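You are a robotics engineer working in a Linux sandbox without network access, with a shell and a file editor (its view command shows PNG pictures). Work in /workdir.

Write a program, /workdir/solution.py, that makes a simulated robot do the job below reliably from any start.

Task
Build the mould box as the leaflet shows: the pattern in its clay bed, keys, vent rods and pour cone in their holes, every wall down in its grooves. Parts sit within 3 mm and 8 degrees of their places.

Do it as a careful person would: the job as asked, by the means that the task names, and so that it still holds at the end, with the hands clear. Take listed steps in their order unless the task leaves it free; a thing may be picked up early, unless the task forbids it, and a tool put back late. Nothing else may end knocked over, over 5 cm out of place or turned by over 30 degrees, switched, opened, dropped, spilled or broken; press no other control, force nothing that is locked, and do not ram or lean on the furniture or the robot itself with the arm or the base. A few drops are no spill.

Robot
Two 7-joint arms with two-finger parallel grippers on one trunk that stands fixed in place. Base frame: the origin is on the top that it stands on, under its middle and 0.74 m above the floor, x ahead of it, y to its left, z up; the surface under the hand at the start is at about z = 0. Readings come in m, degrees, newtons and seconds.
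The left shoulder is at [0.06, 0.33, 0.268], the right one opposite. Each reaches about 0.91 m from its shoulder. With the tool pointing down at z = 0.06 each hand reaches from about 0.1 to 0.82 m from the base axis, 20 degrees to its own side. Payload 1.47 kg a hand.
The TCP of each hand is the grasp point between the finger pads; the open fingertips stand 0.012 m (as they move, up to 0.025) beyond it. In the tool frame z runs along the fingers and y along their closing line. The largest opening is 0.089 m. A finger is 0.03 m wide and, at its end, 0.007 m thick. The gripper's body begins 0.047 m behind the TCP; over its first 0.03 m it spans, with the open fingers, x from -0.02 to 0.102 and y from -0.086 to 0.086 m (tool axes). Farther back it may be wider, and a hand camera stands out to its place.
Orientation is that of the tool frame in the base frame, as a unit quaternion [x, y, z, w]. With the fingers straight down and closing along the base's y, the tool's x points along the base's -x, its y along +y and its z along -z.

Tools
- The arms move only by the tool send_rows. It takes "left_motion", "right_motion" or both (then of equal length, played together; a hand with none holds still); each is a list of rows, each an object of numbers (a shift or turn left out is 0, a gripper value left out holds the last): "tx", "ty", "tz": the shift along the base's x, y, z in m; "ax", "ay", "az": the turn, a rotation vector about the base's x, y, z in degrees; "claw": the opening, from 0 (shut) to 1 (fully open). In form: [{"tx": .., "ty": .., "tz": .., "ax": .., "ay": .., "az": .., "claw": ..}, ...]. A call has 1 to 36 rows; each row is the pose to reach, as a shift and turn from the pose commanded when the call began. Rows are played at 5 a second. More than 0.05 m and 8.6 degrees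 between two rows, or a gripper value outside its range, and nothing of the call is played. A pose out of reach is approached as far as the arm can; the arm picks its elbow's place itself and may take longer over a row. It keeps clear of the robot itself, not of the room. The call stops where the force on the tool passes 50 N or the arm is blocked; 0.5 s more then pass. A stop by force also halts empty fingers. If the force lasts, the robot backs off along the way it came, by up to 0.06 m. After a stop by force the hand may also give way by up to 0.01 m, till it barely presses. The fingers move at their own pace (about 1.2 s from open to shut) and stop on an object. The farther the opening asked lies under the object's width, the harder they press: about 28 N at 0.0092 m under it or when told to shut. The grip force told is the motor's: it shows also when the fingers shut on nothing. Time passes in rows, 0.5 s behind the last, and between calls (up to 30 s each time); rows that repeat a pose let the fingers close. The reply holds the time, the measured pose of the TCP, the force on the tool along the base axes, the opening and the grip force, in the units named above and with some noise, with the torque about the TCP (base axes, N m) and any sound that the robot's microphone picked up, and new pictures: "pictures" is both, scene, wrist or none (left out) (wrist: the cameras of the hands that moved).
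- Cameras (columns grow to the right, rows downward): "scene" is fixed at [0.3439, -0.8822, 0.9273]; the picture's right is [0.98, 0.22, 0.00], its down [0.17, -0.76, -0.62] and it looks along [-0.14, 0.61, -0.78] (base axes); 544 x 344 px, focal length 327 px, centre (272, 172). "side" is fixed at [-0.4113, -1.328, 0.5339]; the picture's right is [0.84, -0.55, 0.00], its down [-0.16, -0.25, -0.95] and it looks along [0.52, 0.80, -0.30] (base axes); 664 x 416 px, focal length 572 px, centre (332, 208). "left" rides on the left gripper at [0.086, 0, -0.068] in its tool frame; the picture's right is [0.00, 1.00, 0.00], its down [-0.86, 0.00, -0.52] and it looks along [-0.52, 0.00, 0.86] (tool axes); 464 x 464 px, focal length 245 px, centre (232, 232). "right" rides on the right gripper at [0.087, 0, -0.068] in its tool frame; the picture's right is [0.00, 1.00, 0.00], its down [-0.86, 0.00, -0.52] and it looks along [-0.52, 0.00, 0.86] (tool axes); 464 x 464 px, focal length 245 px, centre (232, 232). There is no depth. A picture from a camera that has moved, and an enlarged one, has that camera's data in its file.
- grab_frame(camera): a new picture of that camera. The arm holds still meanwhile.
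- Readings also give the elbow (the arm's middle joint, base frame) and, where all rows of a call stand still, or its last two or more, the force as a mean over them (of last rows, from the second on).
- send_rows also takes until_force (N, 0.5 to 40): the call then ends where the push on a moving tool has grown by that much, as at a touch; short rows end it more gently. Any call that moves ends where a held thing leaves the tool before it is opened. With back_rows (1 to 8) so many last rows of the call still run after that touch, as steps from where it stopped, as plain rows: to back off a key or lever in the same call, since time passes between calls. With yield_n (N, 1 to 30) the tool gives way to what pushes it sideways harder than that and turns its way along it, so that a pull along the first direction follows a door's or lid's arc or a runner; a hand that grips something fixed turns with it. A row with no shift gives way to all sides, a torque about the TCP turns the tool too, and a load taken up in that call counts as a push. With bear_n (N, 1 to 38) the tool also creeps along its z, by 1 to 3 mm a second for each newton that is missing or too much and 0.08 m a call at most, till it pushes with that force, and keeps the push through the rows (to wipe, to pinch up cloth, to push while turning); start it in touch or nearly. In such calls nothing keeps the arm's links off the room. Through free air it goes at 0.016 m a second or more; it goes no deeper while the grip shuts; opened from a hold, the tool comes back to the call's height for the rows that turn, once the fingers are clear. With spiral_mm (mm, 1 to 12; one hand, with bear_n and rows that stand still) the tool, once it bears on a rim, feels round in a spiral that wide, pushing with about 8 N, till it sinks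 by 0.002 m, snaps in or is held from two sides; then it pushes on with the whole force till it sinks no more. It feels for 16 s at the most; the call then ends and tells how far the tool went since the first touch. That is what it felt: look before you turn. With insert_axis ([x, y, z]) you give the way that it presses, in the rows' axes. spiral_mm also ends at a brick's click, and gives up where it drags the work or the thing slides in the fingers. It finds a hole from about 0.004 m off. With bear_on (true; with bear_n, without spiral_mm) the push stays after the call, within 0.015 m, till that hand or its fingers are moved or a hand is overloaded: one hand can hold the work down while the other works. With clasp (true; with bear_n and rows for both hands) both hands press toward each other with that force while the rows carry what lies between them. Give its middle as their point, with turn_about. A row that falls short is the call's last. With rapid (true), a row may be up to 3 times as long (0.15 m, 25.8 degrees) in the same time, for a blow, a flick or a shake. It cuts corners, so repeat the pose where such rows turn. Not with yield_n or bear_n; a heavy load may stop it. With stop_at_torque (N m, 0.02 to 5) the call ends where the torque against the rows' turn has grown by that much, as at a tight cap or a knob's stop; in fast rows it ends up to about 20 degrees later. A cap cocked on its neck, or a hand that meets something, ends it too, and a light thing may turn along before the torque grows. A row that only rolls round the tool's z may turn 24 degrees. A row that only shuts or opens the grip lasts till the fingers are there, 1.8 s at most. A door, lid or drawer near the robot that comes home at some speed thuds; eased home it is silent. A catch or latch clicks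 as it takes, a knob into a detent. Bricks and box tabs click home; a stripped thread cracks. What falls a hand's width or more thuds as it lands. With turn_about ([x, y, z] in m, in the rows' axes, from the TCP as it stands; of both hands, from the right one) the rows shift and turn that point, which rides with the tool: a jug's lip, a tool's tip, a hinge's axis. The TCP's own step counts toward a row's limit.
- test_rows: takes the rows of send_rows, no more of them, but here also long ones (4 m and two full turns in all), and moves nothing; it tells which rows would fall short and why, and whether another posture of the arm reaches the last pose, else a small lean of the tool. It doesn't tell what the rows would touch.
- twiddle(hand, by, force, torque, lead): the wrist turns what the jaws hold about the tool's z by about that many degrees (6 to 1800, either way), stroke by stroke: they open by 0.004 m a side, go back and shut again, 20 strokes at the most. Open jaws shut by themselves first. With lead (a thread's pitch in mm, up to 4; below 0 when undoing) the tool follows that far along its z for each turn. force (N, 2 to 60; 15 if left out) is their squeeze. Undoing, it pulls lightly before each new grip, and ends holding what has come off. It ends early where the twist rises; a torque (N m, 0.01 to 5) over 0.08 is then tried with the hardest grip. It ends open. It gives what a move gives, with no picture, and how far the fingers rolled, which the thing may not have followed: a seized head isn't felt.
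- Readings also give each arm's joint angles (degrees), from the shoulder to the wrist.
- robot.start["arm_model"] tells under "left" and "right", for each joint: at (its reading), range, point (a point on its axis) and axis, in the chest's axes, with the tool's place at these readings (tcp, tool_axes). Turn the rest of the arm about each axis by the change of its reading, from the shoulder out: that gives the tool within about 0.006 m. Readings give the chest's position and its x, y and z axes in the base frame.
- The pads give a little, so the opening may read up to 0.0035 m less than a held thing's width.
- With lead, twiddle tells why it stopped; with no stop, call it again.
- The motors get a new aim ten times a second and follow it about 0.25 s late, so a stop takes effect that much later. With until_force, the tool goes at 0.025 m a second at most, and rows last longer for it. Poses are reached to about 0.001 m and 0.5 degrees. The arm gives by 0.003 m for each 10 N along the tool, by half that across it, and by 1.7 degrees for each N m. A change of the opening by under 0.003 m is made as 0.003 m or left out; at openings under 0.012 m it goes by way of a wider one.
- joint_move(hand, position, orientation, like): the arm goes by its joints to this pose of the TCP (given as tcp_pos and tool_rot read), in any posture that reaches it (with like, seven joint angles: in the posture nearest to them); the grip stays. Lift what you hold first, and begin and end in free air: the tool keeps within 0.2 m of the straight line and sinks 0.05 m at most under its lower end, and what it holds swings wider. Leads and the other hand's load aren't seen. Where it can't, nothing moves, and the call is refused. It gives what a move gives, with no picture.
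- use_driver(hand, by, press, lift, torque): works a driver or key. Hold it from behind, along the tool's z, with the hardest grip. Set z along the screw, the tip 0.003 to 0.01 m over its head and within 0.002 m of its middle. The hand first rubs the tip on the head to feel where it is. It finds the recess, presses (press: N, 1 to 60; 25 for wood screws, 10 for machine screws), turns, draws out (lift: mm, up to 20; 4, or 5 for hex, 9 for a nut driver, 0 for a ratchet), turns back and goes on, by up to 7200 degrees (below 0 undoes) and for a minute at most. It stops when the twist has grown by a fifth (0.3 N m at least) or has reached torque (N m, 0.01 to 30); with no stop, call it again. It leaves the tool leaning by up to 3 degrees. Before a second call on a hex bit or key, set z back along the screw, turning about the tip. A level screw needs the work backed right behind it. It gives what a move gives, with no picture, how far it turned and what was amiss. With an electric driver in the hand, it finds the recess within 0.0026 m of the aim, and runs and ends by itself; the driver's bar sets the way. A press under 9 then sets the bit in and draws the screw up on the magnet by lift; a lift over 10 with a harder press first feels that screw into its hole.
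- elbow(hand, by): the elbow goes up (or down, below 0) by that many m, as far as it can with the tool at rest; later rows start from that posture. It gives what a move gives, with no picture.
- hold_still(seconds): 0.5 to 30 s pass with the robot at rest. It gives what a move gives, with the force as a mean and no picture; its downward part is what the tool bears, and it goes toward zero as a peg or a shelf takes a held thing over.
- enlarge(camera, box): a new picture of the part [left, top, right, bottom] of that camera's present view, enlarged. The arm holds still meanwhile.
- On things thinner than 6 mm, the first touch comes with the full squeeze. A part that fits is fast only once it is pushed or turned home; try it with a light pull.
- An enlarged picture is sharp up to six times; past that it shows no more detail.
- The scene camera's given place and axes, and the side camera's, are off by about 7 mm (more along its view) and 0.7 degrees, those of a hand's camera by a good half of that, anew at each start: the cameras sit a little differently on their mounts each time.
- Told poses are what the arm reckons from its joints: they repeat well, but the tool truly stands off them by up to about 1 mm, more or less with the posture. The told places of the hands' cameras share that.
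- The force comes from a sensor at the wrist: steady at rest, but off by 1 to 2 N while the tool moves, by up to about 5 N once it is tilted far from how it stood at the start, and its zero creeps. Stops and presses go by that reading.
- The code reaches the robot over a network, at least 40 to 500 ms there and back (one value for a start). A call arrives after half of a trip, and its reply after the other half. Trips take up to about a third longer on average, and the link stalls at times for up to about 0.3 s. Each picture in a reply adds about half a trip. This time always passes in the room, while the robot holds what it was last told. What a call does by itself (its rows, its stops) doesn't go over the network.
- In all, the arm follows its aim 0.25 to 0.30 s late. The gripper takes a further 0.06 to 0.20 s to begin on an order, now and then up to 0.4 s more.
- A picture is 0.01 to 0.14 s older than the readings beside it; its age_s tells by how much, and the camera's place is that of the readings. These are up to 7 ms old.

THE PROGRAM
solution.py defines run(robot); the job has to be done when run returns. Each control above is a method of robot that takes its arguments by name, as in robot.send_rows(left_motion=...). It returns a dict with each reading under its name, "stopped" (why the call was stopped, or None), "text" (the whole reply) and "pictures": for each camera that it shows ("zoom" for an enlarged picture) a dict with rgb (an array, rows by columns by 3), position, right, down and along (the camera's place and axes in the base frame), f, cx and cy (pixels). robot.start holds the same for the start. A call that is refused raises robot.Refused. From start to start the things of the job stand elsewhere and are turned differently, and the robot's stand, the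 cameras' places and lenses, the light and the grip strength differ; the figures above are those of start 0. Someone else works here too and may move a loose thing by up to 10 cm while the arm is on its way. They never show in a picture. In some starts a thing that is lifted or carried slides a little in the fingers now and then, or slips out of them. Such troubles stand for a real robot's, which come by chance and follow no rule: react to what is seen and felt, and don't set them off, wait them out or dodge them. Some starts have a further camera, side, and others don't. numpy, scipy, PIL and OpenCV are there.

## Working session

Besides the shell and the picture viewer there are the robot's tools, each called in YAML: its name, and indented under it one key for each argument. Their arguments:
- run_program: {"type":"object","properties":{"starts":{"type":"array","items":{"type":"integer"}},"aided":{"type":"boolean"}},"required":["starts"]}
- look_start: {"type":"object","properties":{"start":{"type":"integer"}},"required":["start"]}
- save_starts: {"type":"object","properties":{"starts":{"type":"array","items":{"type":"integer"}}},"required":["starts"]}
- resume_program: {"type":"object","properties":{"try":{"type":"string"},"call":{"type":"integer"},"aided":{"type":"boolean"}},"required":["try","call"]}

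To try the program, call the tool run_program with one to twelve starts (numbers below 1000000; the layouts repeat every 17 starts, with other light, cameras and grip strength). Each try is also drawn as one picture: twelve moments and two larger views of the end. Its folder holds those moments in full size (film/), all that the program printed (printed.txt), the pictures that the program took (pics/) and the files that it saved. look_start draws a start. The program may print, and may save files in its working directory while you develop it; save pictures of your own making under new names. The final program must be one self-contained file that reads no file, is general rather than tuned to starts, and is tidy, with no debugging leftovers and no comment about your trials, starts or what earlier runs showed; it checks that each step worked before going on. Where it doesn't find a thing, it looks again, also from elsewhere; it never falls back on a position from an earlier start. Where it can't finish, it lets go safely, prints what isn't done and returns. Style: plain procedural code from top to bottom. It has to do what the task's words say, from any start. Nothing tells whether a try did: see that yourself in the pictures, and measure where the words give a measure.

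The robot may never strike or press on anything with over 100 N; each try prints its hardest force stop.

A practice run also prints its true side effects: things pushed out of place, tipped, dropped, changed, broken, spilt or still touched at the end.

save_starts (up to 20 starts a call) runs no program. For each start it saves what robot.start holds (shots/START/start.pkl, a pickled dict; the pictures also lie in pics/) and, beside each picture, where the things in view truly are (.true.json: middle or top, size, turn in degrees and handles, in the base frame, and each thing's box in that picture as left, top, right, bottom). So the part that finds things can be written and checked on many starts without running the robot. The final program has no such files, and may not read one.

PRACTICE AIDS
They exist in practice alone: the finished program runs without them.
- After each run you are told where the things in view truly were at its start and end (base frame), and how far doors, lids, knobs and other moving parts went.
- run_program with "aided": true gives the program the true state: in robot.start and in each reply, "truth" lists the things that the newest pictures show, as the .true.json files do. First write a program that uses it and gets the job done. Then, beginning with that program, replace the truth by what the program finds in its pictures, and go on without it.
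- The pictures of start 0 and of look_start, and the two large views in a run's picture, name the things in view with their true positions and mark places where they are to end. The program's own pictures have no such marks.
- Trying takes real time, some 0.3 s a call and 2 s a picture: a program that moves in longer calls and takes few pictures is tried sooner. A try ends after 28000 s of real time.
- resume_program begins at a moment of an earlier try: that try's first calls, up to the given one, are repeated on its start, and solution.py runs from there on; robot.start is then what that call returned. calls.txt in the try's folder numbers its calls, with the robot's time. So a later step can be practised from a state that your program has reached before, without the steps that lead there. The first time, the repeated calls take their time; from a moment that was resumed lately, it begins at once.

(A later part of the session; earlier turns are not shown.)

```bash
cd /workdir && sed -n 1,300p src/h_job.py
```

```text
# ---------------------------------------------------------------- looking the table over

STATIONS = [(70, 0.37), (30, 0.37), (-10, 0.37), (-42, 0.37), (-68, 0.37), (-35, 0.55), (5, 0.53)]
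PATIENCE = 8


def begin(robot):
    """All that the program knows about the robot and the work."""
    job = dict(robot=robot, now={}, mount={hand: np.eye(4) for hand in HANDS}, cast={hand: np.zeros(2) for hand in HANDS},
               calibrated=set(), surveys=0, board=None, things=[], fixtures=np.zeros((0, 3)), working=None, load=None,
               shunned=[], asked=[], setbacks=collections.Counter())
    note(job, robot.start)
    job["aim"] = {hand: measured(job, hand) for hand in HANDS}
    job["bracket"] = {hand: inverse(told_pose(robot.grab_frame(camera=hand)["pictures"][hand])) @ job["aim"][hand]
                      for hand in HANDS}
    job["places"] = [dict(kind=kind, pose=pose_of(np.array(foot) * MM, turn), depth=depth * MM, filled=False)
                     for kind, foot, turn, depth in PLACES]
    return job


def open_count(job, kind):
    return sum(place["kind"] == kind and not place["filled"] for place in job["places"])


def pieces_of(parts):
    return [piece for kind, pose in parts for piece in placed_shape(kind, pose)]


def go_to_look(job, hand, poses):
    """Takes the open hand to the first of these poses that is free and in reach; returns whether there was one."""
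    park(job, other(hand))
    for pose in poses:
        if (clearance(job["fixtures"], pose, hand_boxes(FULL_OPENING)) > 0.01
                and in_reach(job, hand, route_to(job, hand, pose), FULL_OPENING)):
            travel(job, hand, pose, FULL_OPENING)
            return True
    return False


def look_from_stations(job, hand):
    """Shots of the whole table from high up; each survey takes them from other places."""
    turn, outward = (-90, -50, -120)[job["surveys"] % 3], (0, 0.04, -0.05)[job["surveys"] % 3]
    return [look(job, hand) for bearing, radius in STATIONS
            if go_to_look(job, hand, [station(hand, bearing, radius + outward, turn=turn), station(hand, bearing)])]


def look_around(job, hand, point, size=None, back=0.05):
    """Close shots of a point, each with the wrist turned differently; with a size, enlarged ones as well.

    The hand stands back from the point by so much, which makes the camera look at it more from the side.
    """
    offset, side, shots = point - SHOULDER[hand], SIDE[hand], []
    radius, bearing = np.clip(np.hypot(*offset[:2]), 0.25, 0.58), max(side * heading(offset), -58)
    for turn in (-110, 0, 110):
        poses = [station(hand, bearing, radius, height, turn, 0) for height in (0.2, 0.28)]
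        if go_to_look(job, hand, [shifted(pose, by * pose[:3, 0]) for pose in poses for by in (back, -0.04)]):
            shots.append(look(job, hand))
            if size:
                shots.append(look_closer(job, shots[-1], point + size * np.vstack([np.eye(3), -np.eye(3)])))
    return shots


def nearer_hand(point):
    return min(HANDS, key=lambda hand: abs(np.hypot(*(point - SHOULDER[hand])[:2]) - 0.35))


def board_features(job, shot, hidden=()):
    """What shows where the board is: its clay, its plate and its posts, as far as other parts leave them free."""
    parts = known_parts(job)
    usable = shot["free"] & ~covered(shot, pieces_of(parts + list(hidden)), 1.0)
    clay = [apply(job["board"], piece) for piece in BOARD_SHAPE[1:]]
    features = [(shot, usable, clay_edges, "green"),
                (shot, usable & ~covered(shot, clay, 1.0), outline_of(BOARD_SHAPE[:1]), "dark")]
    usable = shot["free"] & ~covered(shot, pieces_of([part for part in parts if part[0] in WALLS] + list(hidden)), 1.0)
    for place in job["places"]:
        if place["kind"] == "post" and place["filled"]:
            upper = apply(place["pose"], box((-12.9, 12.9), (-12.9, 12.9), (14, 88)))
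            features.append((shot, usable, outline_of([upper]), "orange"))
    return features


def locate_board(job, shots):
    """Finds the board from the green of its clay, or again where it was."""
    guesses, fits = board_guesses(shots), []
    if job["board"] is not None:
        guesses = [job["board"]] + [guess for guess in guesses if guess[:3, 0] @ job["board"][:3, 0] > 0]
    for guess in guesses:
        features = [feature for shot in best_views(shots, guess[:3, 3], 3, 0.08)
                    for feature in board_features(dict(job, board=guess), shot)]
        fits.append(fit_pose(features, guess, guess, level_spread(0.01, 5), 0.008))
    pose, score = max(fits, key=lambda fit: fit[1] + 0.1 * (fit is fits[0]) * (job["board"] is not None), default=(None, 0))
    DEV('locate', scores=np.array([fit[1] for fit in fits]).round(2))  #dev
    if score < 0.35:
        raise Trouble("the board is not to be seen")
    job["board"] = pose


def check_board(job, shots, hidden=(), near=None):
    """Corrects the board's pose from close shots; with near, only from what lies around that point."""
    def around(outline):
        def part(shot, pose):
            points, normals = outline(shot, pose)
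            keep = np.linalg.norm((apply(pose, points) - near)[:, :2], axis=1) < 0.125
            return points[keep], normals[keep]

        return outline if near is None else part

    features = [(shot, usable, around(outline), colour) for view in shots
                for shot, usable, outline, colour in board_features(job, view, hidden)]
    pose, score = fit_pose(features, job["board"], job["board"], level_spread(0.001, 0.4), 0.003)
    DEV('board', shots=shots, before=job["board"], pose=pose, score=score, hidden=hidden, near=near)  #dev
    if score < 0.4:
        raise Trouble("the board is not where it was")
    job["board"] = pose


def with_grooves(shots, pose, trust=0.0):
    """A standing post's pose, turned so that its grooves lie where the shots show notches in its top.

    The pose as given is kept unless the notches are clearer by more than trust.
    """
    def tone(shot, side, points):
        return np.log(sample(shot["rgb"], project(shot, apply(side, [(x * MM, y * MM, 0.088) for x, y in points]))) + 8)

    def notch(shot, side):
        face = np.median(tone(shot, side, [(0, 0), (3, 0), (9, 8), (9, -8), (3, 5), (3, -5)]), axis=0)
        return np.linalg.norm(tone(shot, side, itertools.product((8, 9.5, 11), (-1.8, 0, 1.8))) - face, axis=1).mean()

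    sides, shots = turned(pose, (0, 90, 180, 270)), best_views(shots, apply(pose, [0, 0, 0.088]), 3, 0.013) or shots
    notches = [np.median([notch(shot, side) for shot in shots]) for side in sides]
    DEV('notches', values=np.round(notches, 2).astype(float))  #dev
    return sides[(np.minimum(notches, np.roll(notches, -1)) + (trust, 0, 0, 0)).argmax()]


def seen_in(job, shots, place):
    """The pose of the part that the shots show in a place; None if there is none. What is unclear is as believed."""
    kind, seat, believed = place["kind"], seat_of(job, place), place["filled"]
    others = pieces_of(part for part in known_parts(job, place) if kind not in WALLS or part[0] != "post")
    shots = [dict(shot, free=shot["free"] & ~covered(shot, others, 1.0)) for shot in shots]
    outline = higher_than(CLAY_TOP + (-0.001 if kind == "pattern" else 0.004), part_outline(kind))
    if sum(sample(shot["free"], project(shot, apply(seat, outline(shot, seat)[0]))).mean() for shot in shots) < 0.3:
        DEV('unseen', kind=kind)  #dev
        return seat if believed else None
    coloured = overlap(shots, kind, shifted(seat, UP * 0.5 * place["depth"] * (kind == "post")))
    if not believed and coloured < 0.08:
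        return None
    features = [(shot, shot["free"], outline, PARTS[kind]["colour"]) for shot in shots]
    lifts = np.arange(0, place["depth"] + 0.002, 0.004)
    pose, score = fit_height(features, seat, pose_of(middle(kind, seat)), lifts, margin=0.3 if believed else 0.1)
    DEV('inspect', shots=shots if len(shots) == 1 else [], kind=kind, before=seat, pose=pose, score=score, coloured=coloured)  #dev
    if score < (0.5 if believed else 0.6):
        return seat if believed and (score > 0.35 or coloured > 0.3) else None
    return with_grooves(shots, pose, 0.3 * believed) if kind == "post" and open_count(job, "short wall") == 2 else pose


def sits_right(job, place, pose, slack=0.003):
    seat = seat_of(job, place)
    return pose is not None and pose[2, 3] - seat[2, 3] < slack and is_near(pose, seat, 2 * slack, 6)


def inspect(job, shots, places):
    """Sees whether these places hold their parts. A part that stands proud of its place counts as a loose one."""
    for place in places:
        pose = seen_in(job, shots, place)
        place["filled"] = sits_right(job, place, pose, 0.005 if place["filled"] else 0.003)
        if pose is not None and not place["filled"]:
            plumb = min(turned(seat_of(job, place), (0, 90, 180, 270)), key=lambda side: gap_between(side, pose)[1])
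            job["things"].append(dict(kind=place["kind"], pose=shifted(plumb, pose[:3, 3] - plumb[:3, 3]), studied=True))
            DEV('proud', kind=place["kind"])  #dev


def take_stock(job, shots, allowed):
    """Adds the parts that are not accounted for to the loose things, as far as the shots show them in allowed space."""
    searches = [(kind, find_coloured) for kind in PARTS if kind not in WALLS]
    searches += [(kind, find) for find in (find_standing, find_fallen) for kind in WALLS[::-1]]
    before = len(job["things"])
    for kind, find in searches:
        missing = open_count(job, kind) - sum(thing["kind"] == kind for thing in job["things"])
        if missing <= 0:
            continue
        known = pieces_of(part for part in known_parts(job) if PARTS[part[0]]["colour"] == PARTS[kind]["colour"])
        fresh = [dict(shot, counts=~covered(shot, known, 0.01 * shot["f"])) for shot in shots]
        for pose in find(fresh, kind, missing, allowed):
            seated = [place for place in job["places"] if place["kind"] == kind and not place["filled"]
                      and sits_right(job, place, with_grooves(shots, pose) if kind == "post"
                                     else nearest_alike(kind, pose, seat_of(job, place)))]
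            if seated:
                seated[0]["filled"] = True
            else:
                job["things"].append(dict(kind=kind, pose=pose, studied=False))
    return job["things"][before:]


def survey(job):
    """Looks the whole table over: the board, what is built in, what lies about, and what is in the way."""
    for hand in sorted(HANDS, key=lambda hand: -SIDE[hand] * measured(job, hand)[1, 3]):
        park(job, hand)
    job["things"] = []
    job["surveys"] += 1
    far = {hand: look_from_stations(job, hand) for hand in HANDS}
    if not all(far.values()):
        raise Trouble("a hand can't look at the table")
    for hand in set(HANDS) - job["calibrated"]:
        job["cast"][hand][:] = table_cast(far[hand])
    locate_board(job, far["left"] + far["right"])
    close = []
    for hand in HANDS[::-1]:
        own = look_around(job, hand, job["board"][:3, 3], back=0.05 if hand in job["calibrated"] else -0.04)
        if hand not in job["calibrated"]:
            score = calibrate(job, hand, far[hand], own) if len(own) > 1 else 0.0
            DEV('calibrated', hand=hand, score=score, views=len(own), mount=np.r_[job["mount"][hand][:3, 3] / MM, turn_of(job["mount"][hand])].round(1))  #dev
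            if score < 0.6:
                raise Trouble("the board does not look as expected")
            job["calibrated"].add(hand)
        close += own
    shots = far["left"] + far["right"] + close
    DEV('stations', shots=shots, board=job["board"])  #dev
    check_board(job, close)
    inspect(job, close, job["places"])
    job["heights"] = find_fixtures(shots, job["board"])
    job["fixtures"] = fixture_points(job["heights"])
    take_stock(job, shots, job["heights"] < 0.03)
    DEV('survey')  #dev


def study(job, thing):
    """Looks at a part from close by and from several sides, and notes what is truly there."""
    point, length = middle(thing["kind"], thing["pose"]), np.ptp(surface_of(thing["kind"]), axis=0).max()
    job["things"] = [another for another in job["things"] if another is not thing]
    shots = look_around(job, nearer_hand(point), point, length / 2 + 0.03)
    near = np.linalg.norm(GRID - point[:2], axis=2) < length / 2 + 0.12
    found = take_stock(job, shots, near & (job["heights"] < 0.03)) if shots else []
    DEV('study', shots=shots, kind=thing["kind"], before=thing["pose"], found=found)  #dev
    if not found:
        raise Trouble(f"the {thing['kind']} is not where it was")
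    for new in found:
        new["studied"] = np.linalg.norm(middle(new["kind"], new["pose"]) - point) < 0.03


# ---------------------------------------------------------------- picking a part up

def check_thing(job, hand, thing):
    """Looks at a part from where the hand is and corrects its pose; returns whether it is as expected."""
    kind, shot = thing["kind"], look(job, hand)
    turning = 0 if kind in ROUND and is_plumb(thing["pose"]) else 10
    pose, score = fit_part([shot], kind, thing["pose"], level_spread(0.006, turning), 0.006)
    DEV('check', shots=[shot], kind=kind, before=thing["pose"], pose=pose, score=score)  #dev
    if score < (0.4 if thing["studied"] else 0.62):
        return False
    thing["pose"] = with_grooves([shot], pose) if kind == "post" and is_upright(pose) else pose
    return True


def nearest_alike(kind, pose, like):
    """Of the poses that a part can't be told apart in, the one nearest to like."""
    if kind in ROUND and is_plumb(pose):
        return shifted(like, pose[:3, 3] - like[:3, 3])
    return min(alike_poses(kind, pose), key=lambda alike: gap_between(alike, like)[1])


def is_as_supplied(thing):
    """Whether a part stands as it was laid out, rather than as it has fallen."""
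    kind, pose = thing["kind"], thing["pose"]
    height, slope = PARTS[kind]["rests"][0]
    return (abs(apply(pose, [0, 0, PARTS[kind]["bulk"]])[2] - height * MM) < 0.001
            and abs(pose[2, 2] - np.cos(np.radians(slope))) < 0.001)


def next_plan(job, kind):
    """A plan for a part of this kind; those nearest to the board go first."""
    for thing in [thing for thing in job["things"] if thing["kind"] == kind]:
        if not is_as_supplied(thing) and not thing["studied"]:
            study(job, thing)
    things = [thing for thing in job["things"] if thing["kind"] == kind]
    for thing in sorted(things, key=lambda thing: np.linalg.norm((middle(kind, thing["pose"]) - job["board"][:3, 3])[:2])):
        plan = plan_for(job, thing)
        if plan:
            return plan
    raise Trouble(f"there is no way to grip the {kind}" if things else f"the {kind} is not to be seen")


def approach(job, kind):
    """Brings a hand over a part of this kind, sees it there, and returns the plan for it."""
    for _ in range(10):
        plan = next_plan(job, kind)
        hand, thing, pick = plan["hand"], plan["thing"], plan["pick"]
        DEV('plan', kind=kind, plan=plan)  #dev
        travel(job, hand, hover_over(kind, pick), pick["opening"])
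        if check_thing(job, hand, thing):
            pose = nearest_alike(kind, thing["pose"], pick["pose"])
            if is_near(pose, pick["pose"], 0.003, 5):
                pick.update(pose=pose, tool=pose @ inverse(pick["pose"]) @ pick["tool"])
                if in_reach(job, hand, straight(job["aim"][hand], shifted(pick["tool"], -0.004 * UP), 0.02)):
                    return plan
                job["shunned"].append((hand, pick["tool"]))
        elif thing["studied"]:
            raise Trouble(f"the {kind} is not where it was")
        else:
```

```bash
cd /workdir && sed -n 300,600p src/h_job.py; cat src/x_dev.py
```

```text
        else:
            study(job, thing)
    raise Trouble(f"the {kind} does not keep still")


def is_holding(job):
    load = job["load"]
    return load is not None and opening_of(job, load["hand"]) > min(load["width"], PARTS[load["kind"]]["width"]) - 0.0035


def take_hold(job, hand, kind, pick):
    """Brings the fingers round a part by feel and shuts them. For a thin one they go down to what it lies on."""
    thin = pick["width"] < 0.01 and lowest_tip(pick["tool"], pick["width"]) < lowest_point(kind, pick["pose"]) + 0.003
    met = feel(job, hand, shifted(pick["tool"], -0.005 * UP), 3, 0.001) if thin else feel(job, hand, pick["tool"], 5)
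    DEV('reached', thin=thin, met=met, height=height_over(job, hand, pick["tool"]))  #dev
    if met and height_over(job, hand, pick["tool"]) > 0.004:
        job["shunned"].append((hand, pick["tool"]))
        raise Trouble(f"the fingers met something beside the {kind}")
    set_opening(job, hand, 0.0)
    off, width = inverse(measured(job, hand)) @ pick["tool"], opening_of(job, hand)
    DEV('gripped', hand=hand, change=off)  #dev
    if not min(pick["width"], PARTS[kind]["width"]) - 0.0035 < width < pick["width"] + 0.003:
        set_opening(job, hand, pick["opening"])
        job["shunned"].append((hand, pick["tool"]))
        raise Trouble(f"the fingers missed the {kind}")
    held = pose_of(off[:3, 3] * (1, 0, 1), turn_of(off) * (0, 1, 0)) @ inverse(pick["tool"]) @ pick["pose"]
    job["load"] = dict(hand=hand, kind=kind, held=held, width=width, origin=[])


def pick_up(job, plan):
    hand, kind, pick = plan["hand"], plan["thing"]["kind"], plan["pick"]
    move(job, hand, shifted(hover_over(kind, pick), UP * (0.008 - HOVER)))
    take_hold(job, hand, kind, pick)
    job["load"]["origin"] = [dict(place=None, pose=pick["pose"], depth=0.025, cost=-10.0)]
    job["things"] = [thing for thing in job["things"] if thing is not plan["thing"]]
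    rise(job, hand, *((0.08, 0.02) if kind in WALLS else (0.03, 0.01)))


# ---------------------------------------------------------------- putting a part in its place

# Shifts along and across a wall (mm) and turns (degrees) that are tried when it meets the top of a post.
NUDGES = [(0, 0, 0), (0, 1.2, 0), (0, -1.2, 0), (0, 0, 0.8), (0, 0, -0.8), (1.5, 0, 0), (-1.5, 0, 0), (0, 2.4, 0), (0, -2.4, 0)]
SWINGING = ("pattern",) + WALLS


def load_as_thing(job):
    return dict(kind=job["load"]["kind"], pose=measured(job, job["load"]["hand"]) @ job["load"]["held"])


def fit_load(shot, kind, pose, pivot):
    """The pose of a held part that may have slid down or swung about the pivot between the pads; and how well it fits."""
    faces = [UP] * (kind in WALLS) + [shot["tool"][:3, 0]] * (kind not in ROUND)
    features = [(shot, shot["free"] | True, outline, PARTS[kind]["colour"])
                for outline in [outline_of(PARTS[kind]["shape"])] + [face_of(kind, direction) for direction in faces]]
    swings = range(-16, 17, 4) if kind in SWINGING or not is_plumb(pose) else (0,)
    return fit_height(features, pose, pivot, -np.arange(0, 0.03, 0.004), swings)


def check_load(job):
    """Looks at the part in the hand, which may have slid or swung, and corrects its pose there; returns the shot."""
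    load = job["load"]
    if not is_holding(job):
        raise Trouble(f"the {load['kind']} slipped out of the fingers")
    kind, shot = load["kind"], look(job, load["hand"])
    tool, pose = shot["tool"], shot["tool"] @ load["held"]
    close = look_closer(job, shot, np.vstack(pieces_of([(kind, pose), (kind, shifted(pose, -0.02 * UP))])))
    pivot = pose_of(apply(tool, [0, 0, 0.015]), (0, 0, heading(tool[:3, 1]) + 90))
    found, score = fit_load(close, kind, pose, pivot)
    DEV('held', shots=[close], kind=kind, before=pose, pose=found, score=score, pivot=pivot)  #dev
    if score > 0.4:
        load["held"] = inverse(tool) @ found
    return shot


def carry_over(job, target):
    """Carries the held part over a target and looks at both; returns the tool's pose that puts it there."""
    load = job["load"]
    hand, kind = load["hand"], load["kind"]
    travel(job, hand, shifted(target["pose"] @ inverse(load["held"]), UP * (target["depth"] + HOVER)))
    shot = check_load(job)
    if target["place"]:
        seat = inverse(job["board"]) @ target["pose"]
        check_board(job, [shot], [(kind, shot["tool"] @ load["held"])], middle(kind, target["pose"]))
        target["pose"] = job["board"] @ seat
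    home = target["pose"] @ inverse(load["held"])
    move(job, hand, shifted(home, UP * (target["depth"] + 0.01)))
    return home


def let_go(job, play=0.006):
    hand, job["load"] = job["load"]["hand"], None
    set_opening(job, hand, opening_of(job, hand) + play)
    rise(job, hand, 0.06, 0.02)


def put_down(job, target):
    """Sets the held part on the table, or back where it came from."""
    hand, kind, home = job["load"]["hand"], job["load"]["kind"], carry_over(job, target)
    feel(job, hand, shifted(home, -0.015 * UP), 4, 0.002)
    DEV('down', kind=kind, short=height_over(job, hand, home))  #dev
    let_go(job, 0.01)
    job["things"].append(dict(kind=kind, pose=target["pose"], studied=False))


def enter_bed(job, hand, target, home):
    """Dips the pattern's base into the bed, clear of the bed's end, and then brings it up against that end."""
    along = target["pose"][:3, 2]
    for clear in (0.0025, 0.005, 0.0):
        move(job, hand, shifted(home, UP * (target["depth"] + 0.004) + along * clear))
        if not feel(job, hand, shifted(home, UP * 0.0135 + along * clear), 2, 0.001):
            met = feel(job, hand, shifted(home, UP * 0.0135 - along * 0.005), 2, 0.0005)
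            DEV('bed', clear=clear, met=met, along=float((measured(job, hand) - home)[:3, 3] @ along))  #dev
            return shifted(home, (measured(job, hand) - home)[:3, 3] * (1, 1, 0)) if met else None
    return None


def level_wall(job, hand, target, home):
    """Presses a wall's foot on the tops of its posts, beside the grooves; returns how high the hand then stands.

    This sets a wall level that has swung in the fingers by less than the camera can tell.
    """
    beside = shifted(home, 0.0075 * unit((job["board"] - target["pose"])[:3, 3] * (1, 1, 0)) + UP * target["depth"])
    move(job, hand, shifted(beside, 0.01 * UP))
    met = feel(job, hand, shifted(beside, -0.014 * UP), 18, 0.001)
    height = height_over(job, hand, beside) if met else 0.0
    DEV('level', met=met, height=height, force=np.array(job["now"][hand + "_ft_force"]))  #dev
    move(job, hand, shifted(beside, UP * (height + 0.004)))
    return height


def enter_grooves(job, hand, target, home):
    """Dips a wall's ends into their grooves with a light touch, a little aside each time that one meets a post."""
    home = shifted(home, UP * level_wall(job, hand, target, home))
    for along, across, turn in NUDGES:
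        tool = target["pose"] @ pose_of((along * MM, across * MM, 0), (0, 0, turn)) @ inverse(target["pose"]) @ home
        move(job, hand, shifted(tool, UP * (target["depth"] + 0.004)))
        if not feel(job, hand, shifted(tool, UP * (target["depth"] - 0.006)), 2, 0.001):
            return tool
        DEV('nudge', short=height_over(job, hand, home))  #dev
    return None


def lower_in(job, target):
    """Lowers the held part into its place by feel; returns how far it stays short of where it can be let go."""
    hand, kind, home = job["load"]["hand"], job["load"]["kind"], carry_over(job, target)
    if kind in SWINGING:
        home = (enter_grooves if kind in WALLS else enter_bed)(job, hand, target, home)
    if home is None:
        return np.inf
    gap = release_gap(target, home, job["load"]["width"])
    met = feel(job, hand, shifted(home, UP * (gap or -0.006)), *((2.5, 0.001) if kind == "pattern" else (8,)))
    DEV('put', hand=hand, kind=kind, home=home, gap=gap)  #dev
    if kind == "pattern" and met and height_over(job, hand, home) > 0.003:
        return np.inf
    if kind not in SWINGING and height_over(job, hand, home) > gap + 0.002:
        send(job, hand, [job["aim"][hand]] * 10, bear_n=12, spiral_mm=3, insert_axis=[0, 0, -1])
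        DEV('spiral', hand=hand, kind=kind, home=home, gap=gap)  #dev
    return height_over(job, hand, home) - gap


def put_in(job, target):
    """Puts the held part in its place, lets go and sees that it sits right."""
    hand, kind, place = job["load"]["hand"], job["load"]["kind"], target["place"]
    for _ in range(3):
        short = lower_in(job, target)
        if short < min(place["depth"] - 0.008, 0.012):
            break
        DEV('again')  #dev
    else:
        job["shunned"].append((hand, target["tool"]))
        raise Trouble(f"the {kind} does not go in")
    let_go(job)
    place["filled"] = short < 0.002
    if not (place["filled"] and sits_right(job, place, seen_in(job, [look(job, hand)], place))):
        job["setbacks"][kind] += 0.5
        inspect(job, look_around(job, hand, middle(kind, target["pose"])), [place])
        DEV('doubt', filled=place["filled"])  #dev
        if sum(thing["kind"] == kind for thing in job["things"]) < open_count(job, kind):
            raise Trouble(f"the {kind} is not in its place")
    if place["filled"]:
        job["setbacks"][kind] = 0


def hand_over(job, meeting):
    """Passes a wall that is held by its edges to the other hand, and returns the target to take it to.

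    Each hand leans by 45 degrees toward its own side, so that they stand at right angles to each other.
    """
    giver, kind = job["load"]["hand"], job["load"]["kind"]
    taker = other(giver)
    aside = {hand: tool_pose(MEETING + (0, 0.2 * SIDE[hand], 0.04), 0) for hand in HANDS}
    travel(job, giver, meeting["tool"])
    check_load(job)
    move(job, giver, pose_of(MEETING, (-45 * SIDE[giver], 0, 0)) @ shifted(meeting["tool"], -MEETING))
    wall = max(alike_poses(kind, load_as_thing(job)["pose"]), key=lambda pose: pose[0, 0] + pose[2, 2])
    along = -np.sign((inverse(wall) @ measured(job, giver))[0, 3]) * TAKEN_AT
    pick = dict(pose=wall, width=0.006, opening=0.026, tool=wall @ tool_pose((along, 0, 0.049 + fingertip(0.006)), 0))
    go_over(job, taker, aside[taker], pick["opening"])
    move(job, taker, pick["tool"] @ pose_of((0, 0, -0.06)))
    move(job, taker, pick["tool"] @ pose_of((0, 0, -0.03)))
    take_hold(job, taker, kind, pick)
    set_opening(job, giver, FULL_OPENING)
    move(job, giver, job["aim"][giver] @ pose_of((0, 0, -0.06)), step=0.02)
    move(job, giver, shifted(meeting["tool"], (aside[giver] - meeting["tool"])[:3, 3]))
    move(job, taker, aside[taker])
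    park(job, giver)
    thing = load_as_thing(job)
    target = choose_put(job, open_seats(job, thing)) or choose_put(job, free_spots(job, thing))
    DEV('handed', found=target is not None)  #dev
    if target is None:
        raise Trouble(f"there is nowhere to take the {kind}")
    return target


# ---------------------------------------------------------------- the job

def transfer(job, kind):
    """Takes one part of this kind to its place, or to where it can be gripped better."""
    plan = approach(job, kind)
    pick_up(job, plan)
    target = hand_over(job, plan["put"]) if plan["put"].get("memory", {}).get("meeting") else plan["put"]
    if target["place"]:
        put_in(job, target)
    else:
        job["setbacks"][kind] += 0.5
        put_down(job, target)
        job["shunned"].append((job["working"], target["tool"]))


def clear_hands(job):
    """After a step has failed: puts what is still held back or on a free spot, else down below; lifts the hands."""
    troubles = (Trouble, job["robot"].Refused)
    if is_holding(job):
        with contextlib.suppress(*troubles):
            thing = load_as_thing(job)
            target = choose_put(job, job["load"]["origin"] + free_spots(job, thing) + free_spots(job, thing, roughly=True))
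            if target:
                put_down(job, target)
    if is_holding(job):
        hand = job["load"]["hand"]
        with contextlib.suppress(*troubles):
            feel(job, hand, shifted(job["aim"][hand], -job["aim"][hand][2, 3] * UP), 5)
        with contextlib.suppress(*troubles):
            let_go(job)
    job["load"] = None
    for hand in HANDS:
        with contextlib.suppress(*troubles):
            rise(job, hand, max(0.0, 0.2 - measured(job, hand)[2, 3]), 0.025)


def next_kind(job):
    """The first kind in the leaflet's order that is still wanted, or None. Walls need all the posts.

    A kind that keeps failing waits for the others, which may be in its way.
    """
    wanted = [kind for kind in PARTS if open_count(job, kind) and job["setbacks"][kind] < PATIENCE
              and not (kind in WALLS and open_count(job, "post"))]
    return min(wanted, key=lambda kind: (kind in WALLS, job["setbacks"][kind] >= PATIENCE / 2), default=None)


def check_work(job):
    """Looks the box over from several sides; returns whether nothing more can be done."""
    centre = job["board"][:3, 3]
    shots = look_around(job, job["working"], centre)
    check_board(job, shots)
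    inspect(job, shots, job["places"])
    DEV('final', shots=shots)  #dev
    if next_kind(job):
        raise Trouble(f"a {next_kind(job)} does not sit right")


def run(robot):
    job = begin(robot)
    DEV('begin', job=job)  #dev
    step = "survey"
    while step and job["setbacks"][step] < PATIENCE and job["setbacks"]["all"] < 3 * PATIENCE:
        try:
            if step == "survey":
                survey(job)
            elif step == "check":
                check_work(job)
            else:
                transfer(job, step)
            step = None if step == "check" else next_kind(job) or "check"
        except (Trouble, robot.Refused) as trouble:
            print(f"{step}: {trouble}; looking again")
            DEV('trouble', text=f"{step}: {trouble}")  #dev
            job["setbacks"].update((step, "all"))
            clear_hands(job)
            step = "survey"
    for hand in HANDS:
        with contextlib.suppress(Trouble, robot.Refused):
            park(job, hand)
    left = [f"{open_count(job, kind)} x {kind}" for kind in PARTS if open_count(job, kind)]
    print("Not in place: " + ", ".join(left) if left else "The mould box is built.")


import pickle, time, traceback
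_LOG = []
_J = {'n': 0, 't': 0, 'events': []}
_ABORT, _CALLS = 2, 800
class _Abort(BaseException): pass
_OUT = open('dev.txt', 'w')
_NAME = {'small bottle pattern': 'pattern', 'mould key': 'key', 'vent rod': 'rod', 'pour cone': 'cone', 'corner post': 'post', 'short box wall': 'short wall', 'long box wall': 'long wall'}
def _p(*a): _OUT.write(' '.join(str(x) for x in a) + '\n'); _OUT.flush()
def _pack(s):
    if 'packed' not in s:
        d = {k: v for k, v in s.items() if k not in ('maps', 'rgb', 'free', 'counts')}
        d['jpg'] = cv2.imencode('.jpg', s['rgb'].astype(np.uint8), [cv2.IMWRITE_JPEG_QUALITY, 96, cv2.IMWRITE_JPEG_SAMPLING_FACTOR, cv2.IMWRITE_JPEG_SAMPLING_FACTOR_444])[1]
        d['freep'] = np.packbits(s['free']); s['packed'] = d
    return dict(s['packed'], pose=s['pose'])
def _d(a, b, frame=None):
    R = np.eye(3) if frame is None else frame[:3, :3]
    o = b[:3, 3] if frame is None else frame[:3, 3]
    m = a @ inverse(b)
    return f"{((apply(m, o) - o) @ R / MM).round(1).tolist()} {(turn_of(m) @ R).round(1).tolist()}"
def _true(kind, pose):
    ts = [t for t in _J.get('truth') or [] if _NAME.get(t['name']) == kind]
    if not ts: return ''
    c = middle(kind, pose); t = min(ts, key=lambda t: np.linalg.norm(t['centre'] - c))
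    return f"true-est {((t['centre'] - c) / MM).round(1).tolist()} tilt {t['tilt']}"
class _Spy:
    def __init__(s, robot): s.r = robot; s.Refused = robot.Refused; s.start = robot.start; _J['truth'] = robot.start.get('truth')
    def __getattr__(s, name):
        def call(**kw):
            _J['n'] += 1
            r = getattr(s.r, name)(**kw)
            if r.get('truth') and r.get('pictures'): _J['truth'] = r['truth']
            if 't' in r: _J['t'] = r['t']
            if name == 'send_rows':
                _J['text'] = r['text']
                snd = [l for l in r['text'].split('\n') if any(w in l for w in ('sound', 'thud', 'heard', 'click'))]
                if snd or (r.get('stopped') and 'as was asked' not in r['stopped']):
                    h = 'left' if 'left_motion' in kw else 'right'
                    _p('   !!', _J['n'], r['stopped'], snd, r[h + '_tcp_pos'])
            return r
        return call
def DEV(tag, **kw):
    if tag == 'begin': _J['job'] = kw['job']; return
    job = _J['job']; head = f"[{_J['n']} t{_J['t']:.0f}] {tag}"
    k = kw.get('kind')
    def thing(t): return f"{t['kind']} {middle(t['kind'], t['pose']).round(3).tolist()} axis {t['pose'][:3, 2].round(2).tolist()} {_true(t['kind'], t['pose'])}"
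    if tag == 'survey':
        _p(head, len(job['things']), 'filled', sum(p['filled'] for p in job['places']), 'cpu', round(time.process_time()))
        for t in job['things']:
            if not is_as_supplied(t): _p('   odd', thing(t))
        kw = dict(fixtures=job['fixtures'].astype(np.float16))
    elif tag == 'study': _p(head, k, [thing(t) for t in kw['found']]); _J['events'].append('study ' + k)
    elif tag == 'plan':
        p = kw['plan']; _p(head, k, p['hand'], 'cost %.1f' % p['cost'], around_base(p['hand'], p['pick']['tool']).round(2).tolist(), '->', around_base(p['hand'], p['put']['tool']).round(2).tolist(), '' if p['put']['place'] else 'RELAY', 'w %.0f+%.0f' % (p['pick']['width'] / MM, (p['pick']['opening'] - p['pick']['width']) / MM), 'cpu', round(time.process_time()))
        kw = dict(kind=k, hand=p['hand'], pick=dict(p['pick']), put=dict(p['put'], place=None))
    elif tag == 'check': _p(head, _d(kw['pose'], kw['before']), 'q %.2f' % kw['score'], _true(k, kw['pose']))
    elif tag == 'gripped': _p(head, opening_of(job, kw['hand']), job['now'][kw['hand'] + '_gripper_force'], _d(kw['change'], np.eye(4)))
    elif tag == 'board': _p(head, _d(kw['pose'], kw['before']), 'q %.2f' % kw['score'])
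    elif tag == 'held': _p(head, _d(kw['pose'], kw['before'], kw['pivot']), 'q %.2f' % kw['score'], _true(k, kw['pose']))
    elif tag in ('put', 'spiral'):
        _p(head, k, 'short %.1f' % ((measured(job, kw['hand'])[2, 3] - kw['home'][2, 3] - kw['gap']) / MM), _d(measured(job, kw['hand']), kw['home']), job['now'][kw['hand'] + '_ft_force'], _J['text'].split('\n')[0][:230] if tag == 'spiral' else '')
        if tag == 'spiral': _J['events'].append('spiral ' + k)
    elif tag == 'inspect':
        if kw['shots'] or abs(kw['pose'][2, 3] - kw['before'][2, 3]) > .002 or kw['score'] < .7: _p(head, k, _d(kw['pose'], kw['before']), 'q %.2f' % kw['score'], _true(k, kw['pose']))
    else: _p(head, {a: (np.round(b, 4).tolist() if isinstance(b, (float, np.ndarray)) and np.size(b) < 9 else b) for a, b in kw.items() if isinstance(b, (str, int, float, bool)) or (isinstance(b, np.ndarray) and b.size < 9)})
    if tag in ('down', 'again', 'doubt', 'proud', 'trouble', 'nudge', 'handed'): _J['events'].append(tag)
    if _J['events'].count('trouble') > _ABORT or _J['n'] > _CALLS: raise _Abort()
    if 'shots' in kw: kw['shots'] = [_pack(s) for s in kw['shots']]
    _LOG.append(dict(kw, tag=tag, n=_J['n'], truth=_J['truth'], now=dict(job['now']), state=dict(board=job['board'], things=[dict(t) for t in job['things']], places=[dict(p) for p in job['places']])))
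_run0 = run
def run(robot):
    try: _run0(_Spy(robot))
    except _Abort: print('ABORTED (dev)')
    except Exception: _p(traceback.format_exc()); raise
    finally:
        print('calls', _J['n'], 't', round(_J['t']), 'cpu', round(time.process_time()), dict(collections.Counter(_J['events'])))
        pickle.dump(_LOG, open('log.pkl', 'wb'))
```

```bash
cd /workdir && cat src/f_find.py; cat src/d_vision.py
```

```text
# ---------------------------------------------------------------- finding things

CELL = 0.003
GRID_X, GRID_Y = np.arange(-0.12, 0.80, CELL), np.arange(-0.75, 0.75, CELL)
GRID = np.stack(np.meshgrid(GRID_X, GRID_Y, indexing="ij"), -1)
LEVELS = np.arange(0.0015, 0.11, CELL)
RACK_FLOOR = 0.006
FREELY = [0.005, 0.005, 0.005, 10, 10, 10]
# Slopes of a fallen wall about its long and its short side that a fit starts from (degrees).
LEANINGS = [(0, 0), (30, 0), (-30, 0), (65, 0), (-65, 0), (0, 15), (0, -15), (0, 40), (0, -40)]


def from_above(shot, image, height):
    """An image of this shot laid onto the grid, as if all that it shows lay at that height."""
    corner = np.array([GRID_X[0], GRID_Y[0], height]) - shot["pose"][:3, 3]
    lens = np.array([[shot["f"], 0, shot["centre"][0]], [0, shot["f"], shot["centre"][1]], [0, 0, 1]])
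    warp = lens @ shot["pose"][:3, :3].T @ np.c_[[0, CELL, 0], [CELL, 0, 0], corner]
    return cv2.warpPerspective(np.float32(image), warp, GRID.shape[1::-1], flags=cv2.WARP_INVERSE_MAP | cv2.INTER_LINEAR)


def consensus(shots, images, height, doubt=0.5):
    """The mean of the shots' images at each grid cell of that height; less where few shots see the cell."""
    total = sum(from_above(shot, image * shot["free"], height) for shot, image in zip(shots, images))
    return total / (sum(from_above(shot, shot["free"], height) for shot in shots) + doubt)


def colour_map(shots, colour, height):
    return consensus(shots, [likeness(shot, colour) for shot in shots], height)


def patches(mask, count):
    """The largest connected parts of a mask."""
    labels, _ = ndimage.label(mask)
    return [labels == index + 1 for index in np.argsort(-np.bincount(labels.ravel())[1:])[:count]]


def long_side(points):
    """The centre of the smallest rectangle around these points, and its longer side as a vector."""
    corners = cv2.boxPoints(cv2.minAreaRect(np.float32(points)))
    return corners.mean(0), max(corners[1] - corners[0], corners[2] - corners[1], key=np.linalg.norm)


def table_cast(shots):
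    """The colour of the table top in these shots: most of what lies before the robot is table."""
    top = np.c_[GRID[90:210:3, 120:380:3].reshape(-1, 2), np.zeros(40 * 87)]
    colours = [sample(np.dstack(log_colour(shot)[:2]), project(shot, top))[sample(shot["free"], project(shot, top)) > 0.99]
               for shot in shots]
    return np.median(np.vstack(colours), axis=0)


def best_views(shots, point, count, size=0.03):
    """The shots that show a point and its surroundings free of the fingers, and largest."""
    def worth(shot):
        shown = sample(shot["free"], project(shot, point + size * np.vstack([np.eye(3), -np.eye(3), np.zeros(3)])))
        return shown[-1] * shown.mean() ** 4 * shot["f"] / np.linalg.norm(shot["pose"][:3, 3] - point)

    return [shot for shot in sorted(shots, key=worth, reverse=True)[:count] if worth(shot) > 0]


def board_guesses(shots):
    """Poses that the board might have, from the green of its clay."""
    guesses = []
    for patch in patches(colour_map(shots, "green", CLAY_TOP) > 0.5, 3):
        centre, side = long_side(GRID[patch])
        guesses += [pose_of((*centre, 0), (0, 0, heading(side) + turn)) for turn in (0, 180)]
    return guesses


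def best_strip(image, strips, headings):
    """Where on the grid a set of strips (x range, y range, weight) sums the image highest: score and pose."""
    reach = int(np.ceil(max(np.hypot(np.abs(x).max(), np.abs(y).max()) for x, y, _ in strips) / CELL))
    offsets = np.moveaxis(np.mgrid[-reach:reach + 1, -reach:reach + 1, 0:1][..., 0], 0, -1) * CELL
    best = (-np.inf, None)
    for turn in headings:
        local = apply(pose_of(turn=(0, 0, -turn)), offsets)
        kernel = np.zeros(local.shape[:2], np.float32)
        for x, y, weight in strips:
            inside = np.prod([ramp(np.minimum(local[..., i] - low, high - local[..., i]), -CELL / 2, CELL / 2)
                              for i, (low, high) in enumerate((x, y))], axis=0)
            kernel += weight * inside / inside.sum()
        scores = cv2.filter2D(np.float32(image), -1, kernel, borderType=cv2.BORDER_CONSTANT)
        cell = np.unravel_index(scores.argmax(), scores.shape)
        if scores[cell] > best[0]:
            best = (scores[cell], pose_of((*GRID[cell], 0), (0, 0, turn)))
    return best


def grid_in(pose):
    """The grid's cells in the axes of a pose on the table."""
    return (GRID - pose[:2, 3]) @ pose[:2, :2]


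def find_fixtures(shots, board):
    """Heights on the grid of what only has to be avoided: wooden holders, the clay tub, the leaning leaflet."""
    wood = ndimage.binary_opening(colour_map(shots, "wood", 0.015) > 0.35, iterations=1)
    away = np.linalg.norm(GRID - board[:2, 3], axis=2) > 0.15
    tub = max((ndimage.binary_opening((colour_map(shots, "green", height) > 0.6) & away, iterations=8)
               for height in np.arange(0.06, 0.16, 0.02)), key=np.sum)
    heights = np.maximum(0.019 * wood, 0.14 * ndimage.binary_dilation(tub, iterations=4))
    foot_line = [((0, 0.012), (-0.21, 0.21), 0.7), ((0.012, 0.08), (-0.21, 0.21), 0.3), ((-0.012, 0), (-0.21, 0.21), -1)]
    white = (colour_map(shots, "white", 0.0) - 0.5) * (np.abs(GRID[..., 0] - 0.53) < 0.19)
    score, foot = best_strip(white, foot_line, np.arange(-24, 25, 2))
    if score > 0.3:
        behind, beside = np.moveaxis(grid_in(foot), -1, 0)
        heights = np.maximum(heights, np.minimum(1.5 * (behind + CELL), 0.27) * (np.abs(beside) < 0.23))
    return heights


def face_of(kind, direction):
    """A function that gives the outline of the face of a wall or post that looks most nearly in that direction."""
    def outline(shot, pose):
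        corners, facing = PARTS[kind]["shape"][0], direction @ pose[:3, :3]
        face = corners[np.argsort(corners[:, np.abs(facing).argmax()] * max(facing, key=abs))[4:]]
        order = cv2.convexHull(np.float32(project(shot, apply(pose, face))), returnPoints=False).ravel()
        return loop_outline(shot, pose, face[order], max(1.0, 0.001 / pixel_size(shot, middle(kind, pose))))

    return outline


def part_outline(kind):
    return face_of(kind, UP) if kind in WALLS else outline_of(PARTS[kind]["shape"])


def middle(kind, pose):
    return apply(pose, [0, 0, PARTS[kind]["length"] / 2])


def lowest_point(kind, pose):
    return np.vstack(placed_shape(kind, pose))[:, 2].min()


def fit_part(shots, kind, pose, spread, reach):
    features = [(shot, shot["free"], part_outline(kind), PARTS[kind]["colour"]) for shot in shots]
    return fit_pose(features, pose, pose_of(middle(kind, pose)), spread, reach)


def overlap(shots, kind, pose):
    """How well the part's colour fills its silhouette and leaves a rim around it free (0 to 1)."""
    scores = []
    for shot in shots:
        like, shape = likeness(shot, PARTS[kind]["colour"]), placed_shape(kind, pose)
        inside = covered(shot, shape) & shot["free"]
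        around = covered(shot, shape, 0.008 / pixel_size(shot, pose[:3, 3])) & shot["free"]
        if inside.sum() > 8:
            scores.append(like[inside].sum() / (inside.sum() + 0.5 * like[around & ~inside].sum()))
    return float(np.mean(scores)) if scores else 0.0


def plausibility(shots, kind, pose, edge_score):
    """How well a pose explains the shots' edges and colours; less if the part would be sunk into the table."""
    return (edge_score + overlap(shots, kind, pose)) / 2 - 0.2 * (lowest_point(kind, pose) < -0.004)


def pose_along(kind, centre, axis, roll=0.0):
    """The pose of a part with the centre of its bulk there and its z along axis."""
    slope = np.degrees(np.arccos(np.clip(axis[2], -1, 1)))
    return (pose_of(centre, (0, 0, heading(axis))) @ pose_of(turn=(0, slope, 0))
            @ pose_of((0, 0, -PARTS[kind]["bulk"]), (0, 0, roll)))


def guesses_for(kind, cloud):
    """Poses that a part might have in a cloud of its colour: each with its freedom and a bonus for being likely."""
    centre = cloud.mean(0)
    axis = np.linalg.eigh(np.cov(cloud.T))[1][:, -1]
    level = np.r_[np.linalg.eigh(np.cov(cloud[:, :2].T))[1][:, -1], 0]
    signs = (1, -1) if kind in HEADED else (1,)
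    guesses = []
    for height, slope in PARTS[kind]["rests"]:
        plumb = slope % 180 == 0
        turning = 20 * (kind == "post" or not plumb)
        for sign, roll in ((1, 0), (1, 45))[:1 + (kind == "post")] if plumb else [(sign, 0) for sign in signs]:
            direction = sign * level * np.sin(np.radians(slope)) + UP * np.cos(np.radians(slope))
            guesses.append((pose_along(kind, np.r_[centre[:2], height * MM], direction, roll),
                            level_spread(0.008, turning), 0.06))
            if centre[2] > height * MM + 0.008:
                guesses.append((pose_along(kind, centre, direction, roll), [0.006, 0.006, 0.008, 0, 0, turning], 0.02))
    if abs(axis[2]) < 0.97:
        guesses += [(pose_along(kind, centre, sign * axis), FREELY, 0.0) for sign in signs]
    return guesses


def pose_from_cloud(shots, kind, cloud):
    """The pose in which a part explains a cloud of its colour best, standing, lying or leaning; and how well."""
    def tried(guess, spread, bonus):
        pose, score = fit_part(shots, kind, guess, spread, max(0.006, PARTS[kind]["length"] / 12))
        return pose, plausibility(shots, kind, pose, score) + bonus

    shots = best_views(shots, cloud.mean(0), 5, PARTS[kind]["length"] / 2)
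    best = max((tried(*guess) for guess in guesses_for(kind, cloud)), key=lambda fit: fit[1])
    return max(best, tried(best[0], FREELY, -0.02), key=lambda fit: fit[1])


def distance_from_axis(kind, pose, points):
    local = apply(inverse(pose), points)
    return np.linalg.norm(local - np.clip(local * UP, 0, PARTS[kind]["length"]), axis=-1)


def find_coloured(shots, kind, count, allowed):
    """Poses of up to so many parts of a kind, where the shots agree on its colour in allowed space."""
    part = PARTS[kind]
    volume = np.dstack([colour_map(shots, part["colour"], height) for height in LEVELS]) * allowed[..., None]
    volume = ndimage.uniform_filter(volume, max(1, int(part["width"] / CELL / 2)) | 1)
    found = []
    for _ in range(count + 4):
        peak = np.unravel_index(volume.argmax(), volume.shape)
        if volume[peak] < 0.2 or sum(score > 0.7 for _, score in found) >= count:
            break
        reach = int(part["length"] / CELL)
        window = tuple(slice(max(index - reach, 0), index + reach + 1) for index in peak[:2])
        near = volume[window]
        rows, columns, levels = np.indices(near.shape)
        points = np.concatenate([GRID[window][rows, columns], LEVELS[levels][..., None]], axis=3)
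        labels, _ = ndimage.label(near > 0.7 * volume[peak], np.ones((3, 3, 3)))
        core = labels == labels.ravel()[near.argmax()]
        core = ndimage.binary_dilation(core) if core.sum() < 8 else core
        pose, score = pose_from_cloud(shots, kind, points[core])
        near[ndimage.distance_transform_edt(~core) * CELL < part["width"] / 2 + 0.004] = 0
        if score > 0.6:
            near[distance_from_axis(kind, pose, points) < part["width"] / 2 + 0.006] = 0
        found.append((pose, score))
        found = [fit for fit in found if not any(
            rival[1] > fit[1] and distance_from_axis(kind, rival[0], middle(kind, fit[0])) < 0.8 * part["width"]
            for rival in found)]
    return [pose for pose, score in sorted(found, key=lambda fit: -fit[1])[:count] if score > 0.38]


def upper_edge(kind):
    """The strips that make the picture of a standing wall from above: a bright line with less around it."""
    half = PARTS[kind]["shape"][0][:, 0].max()
    return ([((-half, half), (-0.003, 0.003), 1)]
            + [((-half, half), np.sort([sign * 0.005, sign * 0.011]), -0.45) for sign in (1, -1)]
            + [(np.sort([sign * (half + 0.002), sign * (half + 0.012)]), (-0.003, 0.003), -0.15) for sign in (1, -1)])


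def find_standing(shots, kind, count, allowed):
    """Poses of walls that stand in the rack or on the table, from the bright lines of their upper edges."""
    images = [likeness(shot, "white") * np.exp(np.minimum(likeness(shot, "light"), 1.0)) for shot in shots]
    bright, found = consensus(shots, images, 0.076) * allowed, []
    for _ in range(count + 2):
        _, line = best_strip(bright, upper_edge(kind), np.arange(0, 180, 2))
        views = best_views(shots, middle(kind, line), 4, 0.07)
        pose, score = max((fit_part(views, kind, shifted(line, UP * foot), level_spread(0.004, 2), 0.004)
                           for foot in (RACK_FLOOR, 0.0)), key=lambda fit: fit[1] + 10 * fit[0][2, 3])
        bright[(np.abs(grid_in(line)) < (PARTS[kind]["shape"][0][:, 0].max() + 0.01, 0.008)).all(2)] = 0
        DEV('wall', kind=kind, at=pose[:3, 3].round(3), score=round(score, 2))  #dev
        if score > 0.7:
            found.append(pose)
        if len(found) == count:
            break
    return found


def find_fallen(shots, kind, count, allowed):
    """The pose of a wall that lies or leans, from the patches of white that have about its size."""
    length, fits = np.ptp(PARTS[kind]["shape"][0][:, 0]), []
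    allowed = ndimage.binary_erosion(allowed, iterations=9)
    for height in (0.003, 0.03, 0.055, 0.085):
        for patch in patches(ndimage.binary_opening(colour_map(shots, "white", height) * allowed > 0.5), 15):
            centre, side = long_side(GRID[patch])
            if not 0.5 * length < np.linalg.norm(side) < length + 0.05:
                continue
            views = [dict(shot, free=shot["free"] & shot["counts"])
                     for shot in best_views(shots, np.r_[centre, height], 5, length / 2)]
            features = [(shot, shot["free"], outline_of(PARTS[kind]["shape"]), "white") for shot in views]
            for roll, pitch in LEANINGS:
                pivot = pose_of((*centre, height), (0, 0, heading(side))) @ pose_of(turn=(0, pitch, 0))
                guess = pivot @ pose_of(turn=(90 + roll, 0, 0)) @ pose_of((0, 0, -PARTS[kind]["bulk"]))
                if lowest_point(kind, guess) < -0.012:
                    continue
                flat = height < 0.01
                spread = level_spread(0.015, 10) if flat else [0.015, 0.015, 0.015, 15, 10, 10]
                pose, score = fit_pose(features, guess, pivot, spread, 0.014)
                shown = np.mean([sample(shot["free"], project(shot, apply(pose, PARTS[kind]["shape"][0]))) for shot in views])
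                fits.append((pose, plausibility(views, kind, pose, score) + 0.05 * flat - 0.2 * (1 - shown)))
    pose, score = max(fits, key=lambda fit: fit[1], default=(None, 0.0))
    DEV('fallen', kind=kind, tried=len(fits), score=round(score, 2), all=np.sort([fit[1] for fit in fits])[-5:].round(2))  #dev
    return [pose] if score > 0.62 else []


# ---------------------------------------------------------------- pictures

def told_pose(picture):
    pose = pose_of(picture["position"])
    pose[:3, :3] = Rotation.from_matrix(np.c_[picture["right"], picture["down"], picture["along"]]).as_matrix()
    return pose


def make_shot(job, hand, picture):
    """A hand camera's picture with its pose and a mask of what the fingers leave free."""
    told = told_pose(picture)
    shot = dict(hand=hand, told=told, pose=told @ job["mount"][hand], tool=told @ job["bracket"][hand],
                rgb=picture["rgb"].astype(np.float32), f=picture["f"],
                centre=np.array([picture["cx"], picture["cy"]]) - 0.5, cast=job["cast"][hand], maps={}, counts=True)
    fingers = [apply(shot["tool"], piece) for piece in finger_boxes(opening_of(job, hand))]
    shot["free"] = ~covered(shot, fingers, 0.012 * shot["f"])
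    return shot


def look(job, hand):
    return make_shot(job, hand, job["robot"].grab_frame(camera=hand)["pictures"][hand])


def look_closer(job, shot, points):
    """An enlarged picture of the part of a shot in which these points lie; the hand has not moved since."""
    pixels, full = project(shot, points), len(shot["rgb"])
    size = int(np.clip(np.ptp(pixels, axis=0).max() + 30, full / 4, full))
    left, top = np.clip((pixels.min(0) + pixels.max(0) - size) / 2, 0, full - size).astype(int).tolist()
    reply = job["robot"].enlarge(camera=shot["hand"], box=[left, top, left + size, top + size])
    return make_shot(job, shot["hand"], reply["pictures"]["zoom"])


def project(shot, points):
    local = apply(inverse(shot["pose"]), points)
    return local[..., :2] / np.maximum(local[..., 2:], 0.005) * shot["f"] + shot["centre"]


def pixel_size(shot, point):
    return apply(inverse(shot["pose"]), point)[2] / shot["f"]


def sample(image, pixels):
    """The image's values at these pixels; 0 outside of it."""
    grid = np.asarray(pixels, np.float32).reshape(len(pixels), -1, 2)
    values = cv2.remap(image.astype(np.float32, copy=False), grid, None, cv2.INTER_LINEAR)
    return values.reshape(np.shape(pixels)[:-1] + image.shape[2:])


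def covered(shot, pieces, margin=0.0):
    """The pixels that these convex pieces cover, and a margin of so many pixels around them."""
    mask = np.zeros(shot["rgb"].shape[:2], np.uint8)
    for piece in pieces:
        pixels = np.clip(project(shot, piece), -3000, 3000)
        cv2.fillConvexPoly(mask, cv2.convexHull(np.int32(np.round(pixels * 8))), 1, shift=3)
    if margin > 0:
        return cv2.distanceTransform(1 - mask, cv2.DIST_L2, 3) <= margin
    return mask > 0


def placed_shape(kind, pose):
    return [apply(pose, piece) for piece in PARTS[kind]["shape"]]


def log_colour(shot):
    """ln(red / green), ln(green / blue) and ln(green) of each pixel."""
    logs = np.log(cv2.GaussianBlur(shot["rgb"], (0, 0), 0.7) + 4)
    return logs[..., 0] - logs[..., 1], logs[..., 1] - logs[..., 2], logs[..., 1]


def ramp(values, low, high):
    return np.clip((values - low) / (high - low), 0, 1)


def likeness(shot, colour):
    """How much each pixel looks like this material (0 to 1), with the table's colour as the neutral one."""
    if not shot["maps"]:
        a, b, light = log_colour(shot)
        a, b = a - shot["cast"][0], b - shot["cast"][1]
        light = light - np.percentile(light[shot["free"]], 60) if shot["free"].any() else light
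        lit = ramp(light, -2.2, -1.7)
        green = ramp(b / 2 - a, 0.07, 0.14) * ramp(np.abs(b), 0.25, 0.15)
        maps = dict(
            red=ramp(a - b, 0.25, 0.7),
            orange=ramp(a - 0.2 * b, 0.22, 0.4) * ramp(b - 0.3 * a, 0.0, 0.2) * lit,
            brass=ramp(b - 1.8 * a, -0.12, 0.04) * ramp(b - a, 0.1, 0.26) * ramp(b, 0.25, 0.45) * lit,
            blue=ramp(-b, 0.35, 0.55) * lit,
            green=green * lit,
            white=ramp(-a - b, 0.04, 0.14) * ramp(b, -0.45, -0.35) * ramp(light, -0.7, -0.3) * (1 - green),
            wood=ramp(a + b, 0.18, 0.33) * ramp(a, 0.45, 0.35) * lit,
            pale=ramp(a + b, 0.06, 0.14) * ramp(a + b, 0.45, 0.36) * ramp(light, -1.0, -0.1),
            dark=ramp(-a - b, 0.1, 0.2) * ramp(light, 0.0, -0.4),
            light=light, any=np.ones_like(light))
        shot["maps"] = {name: np.float16(values) for name, values in maps.items()}
    return np.float32(shot["maps"][colour]) * shot["counts"]
```

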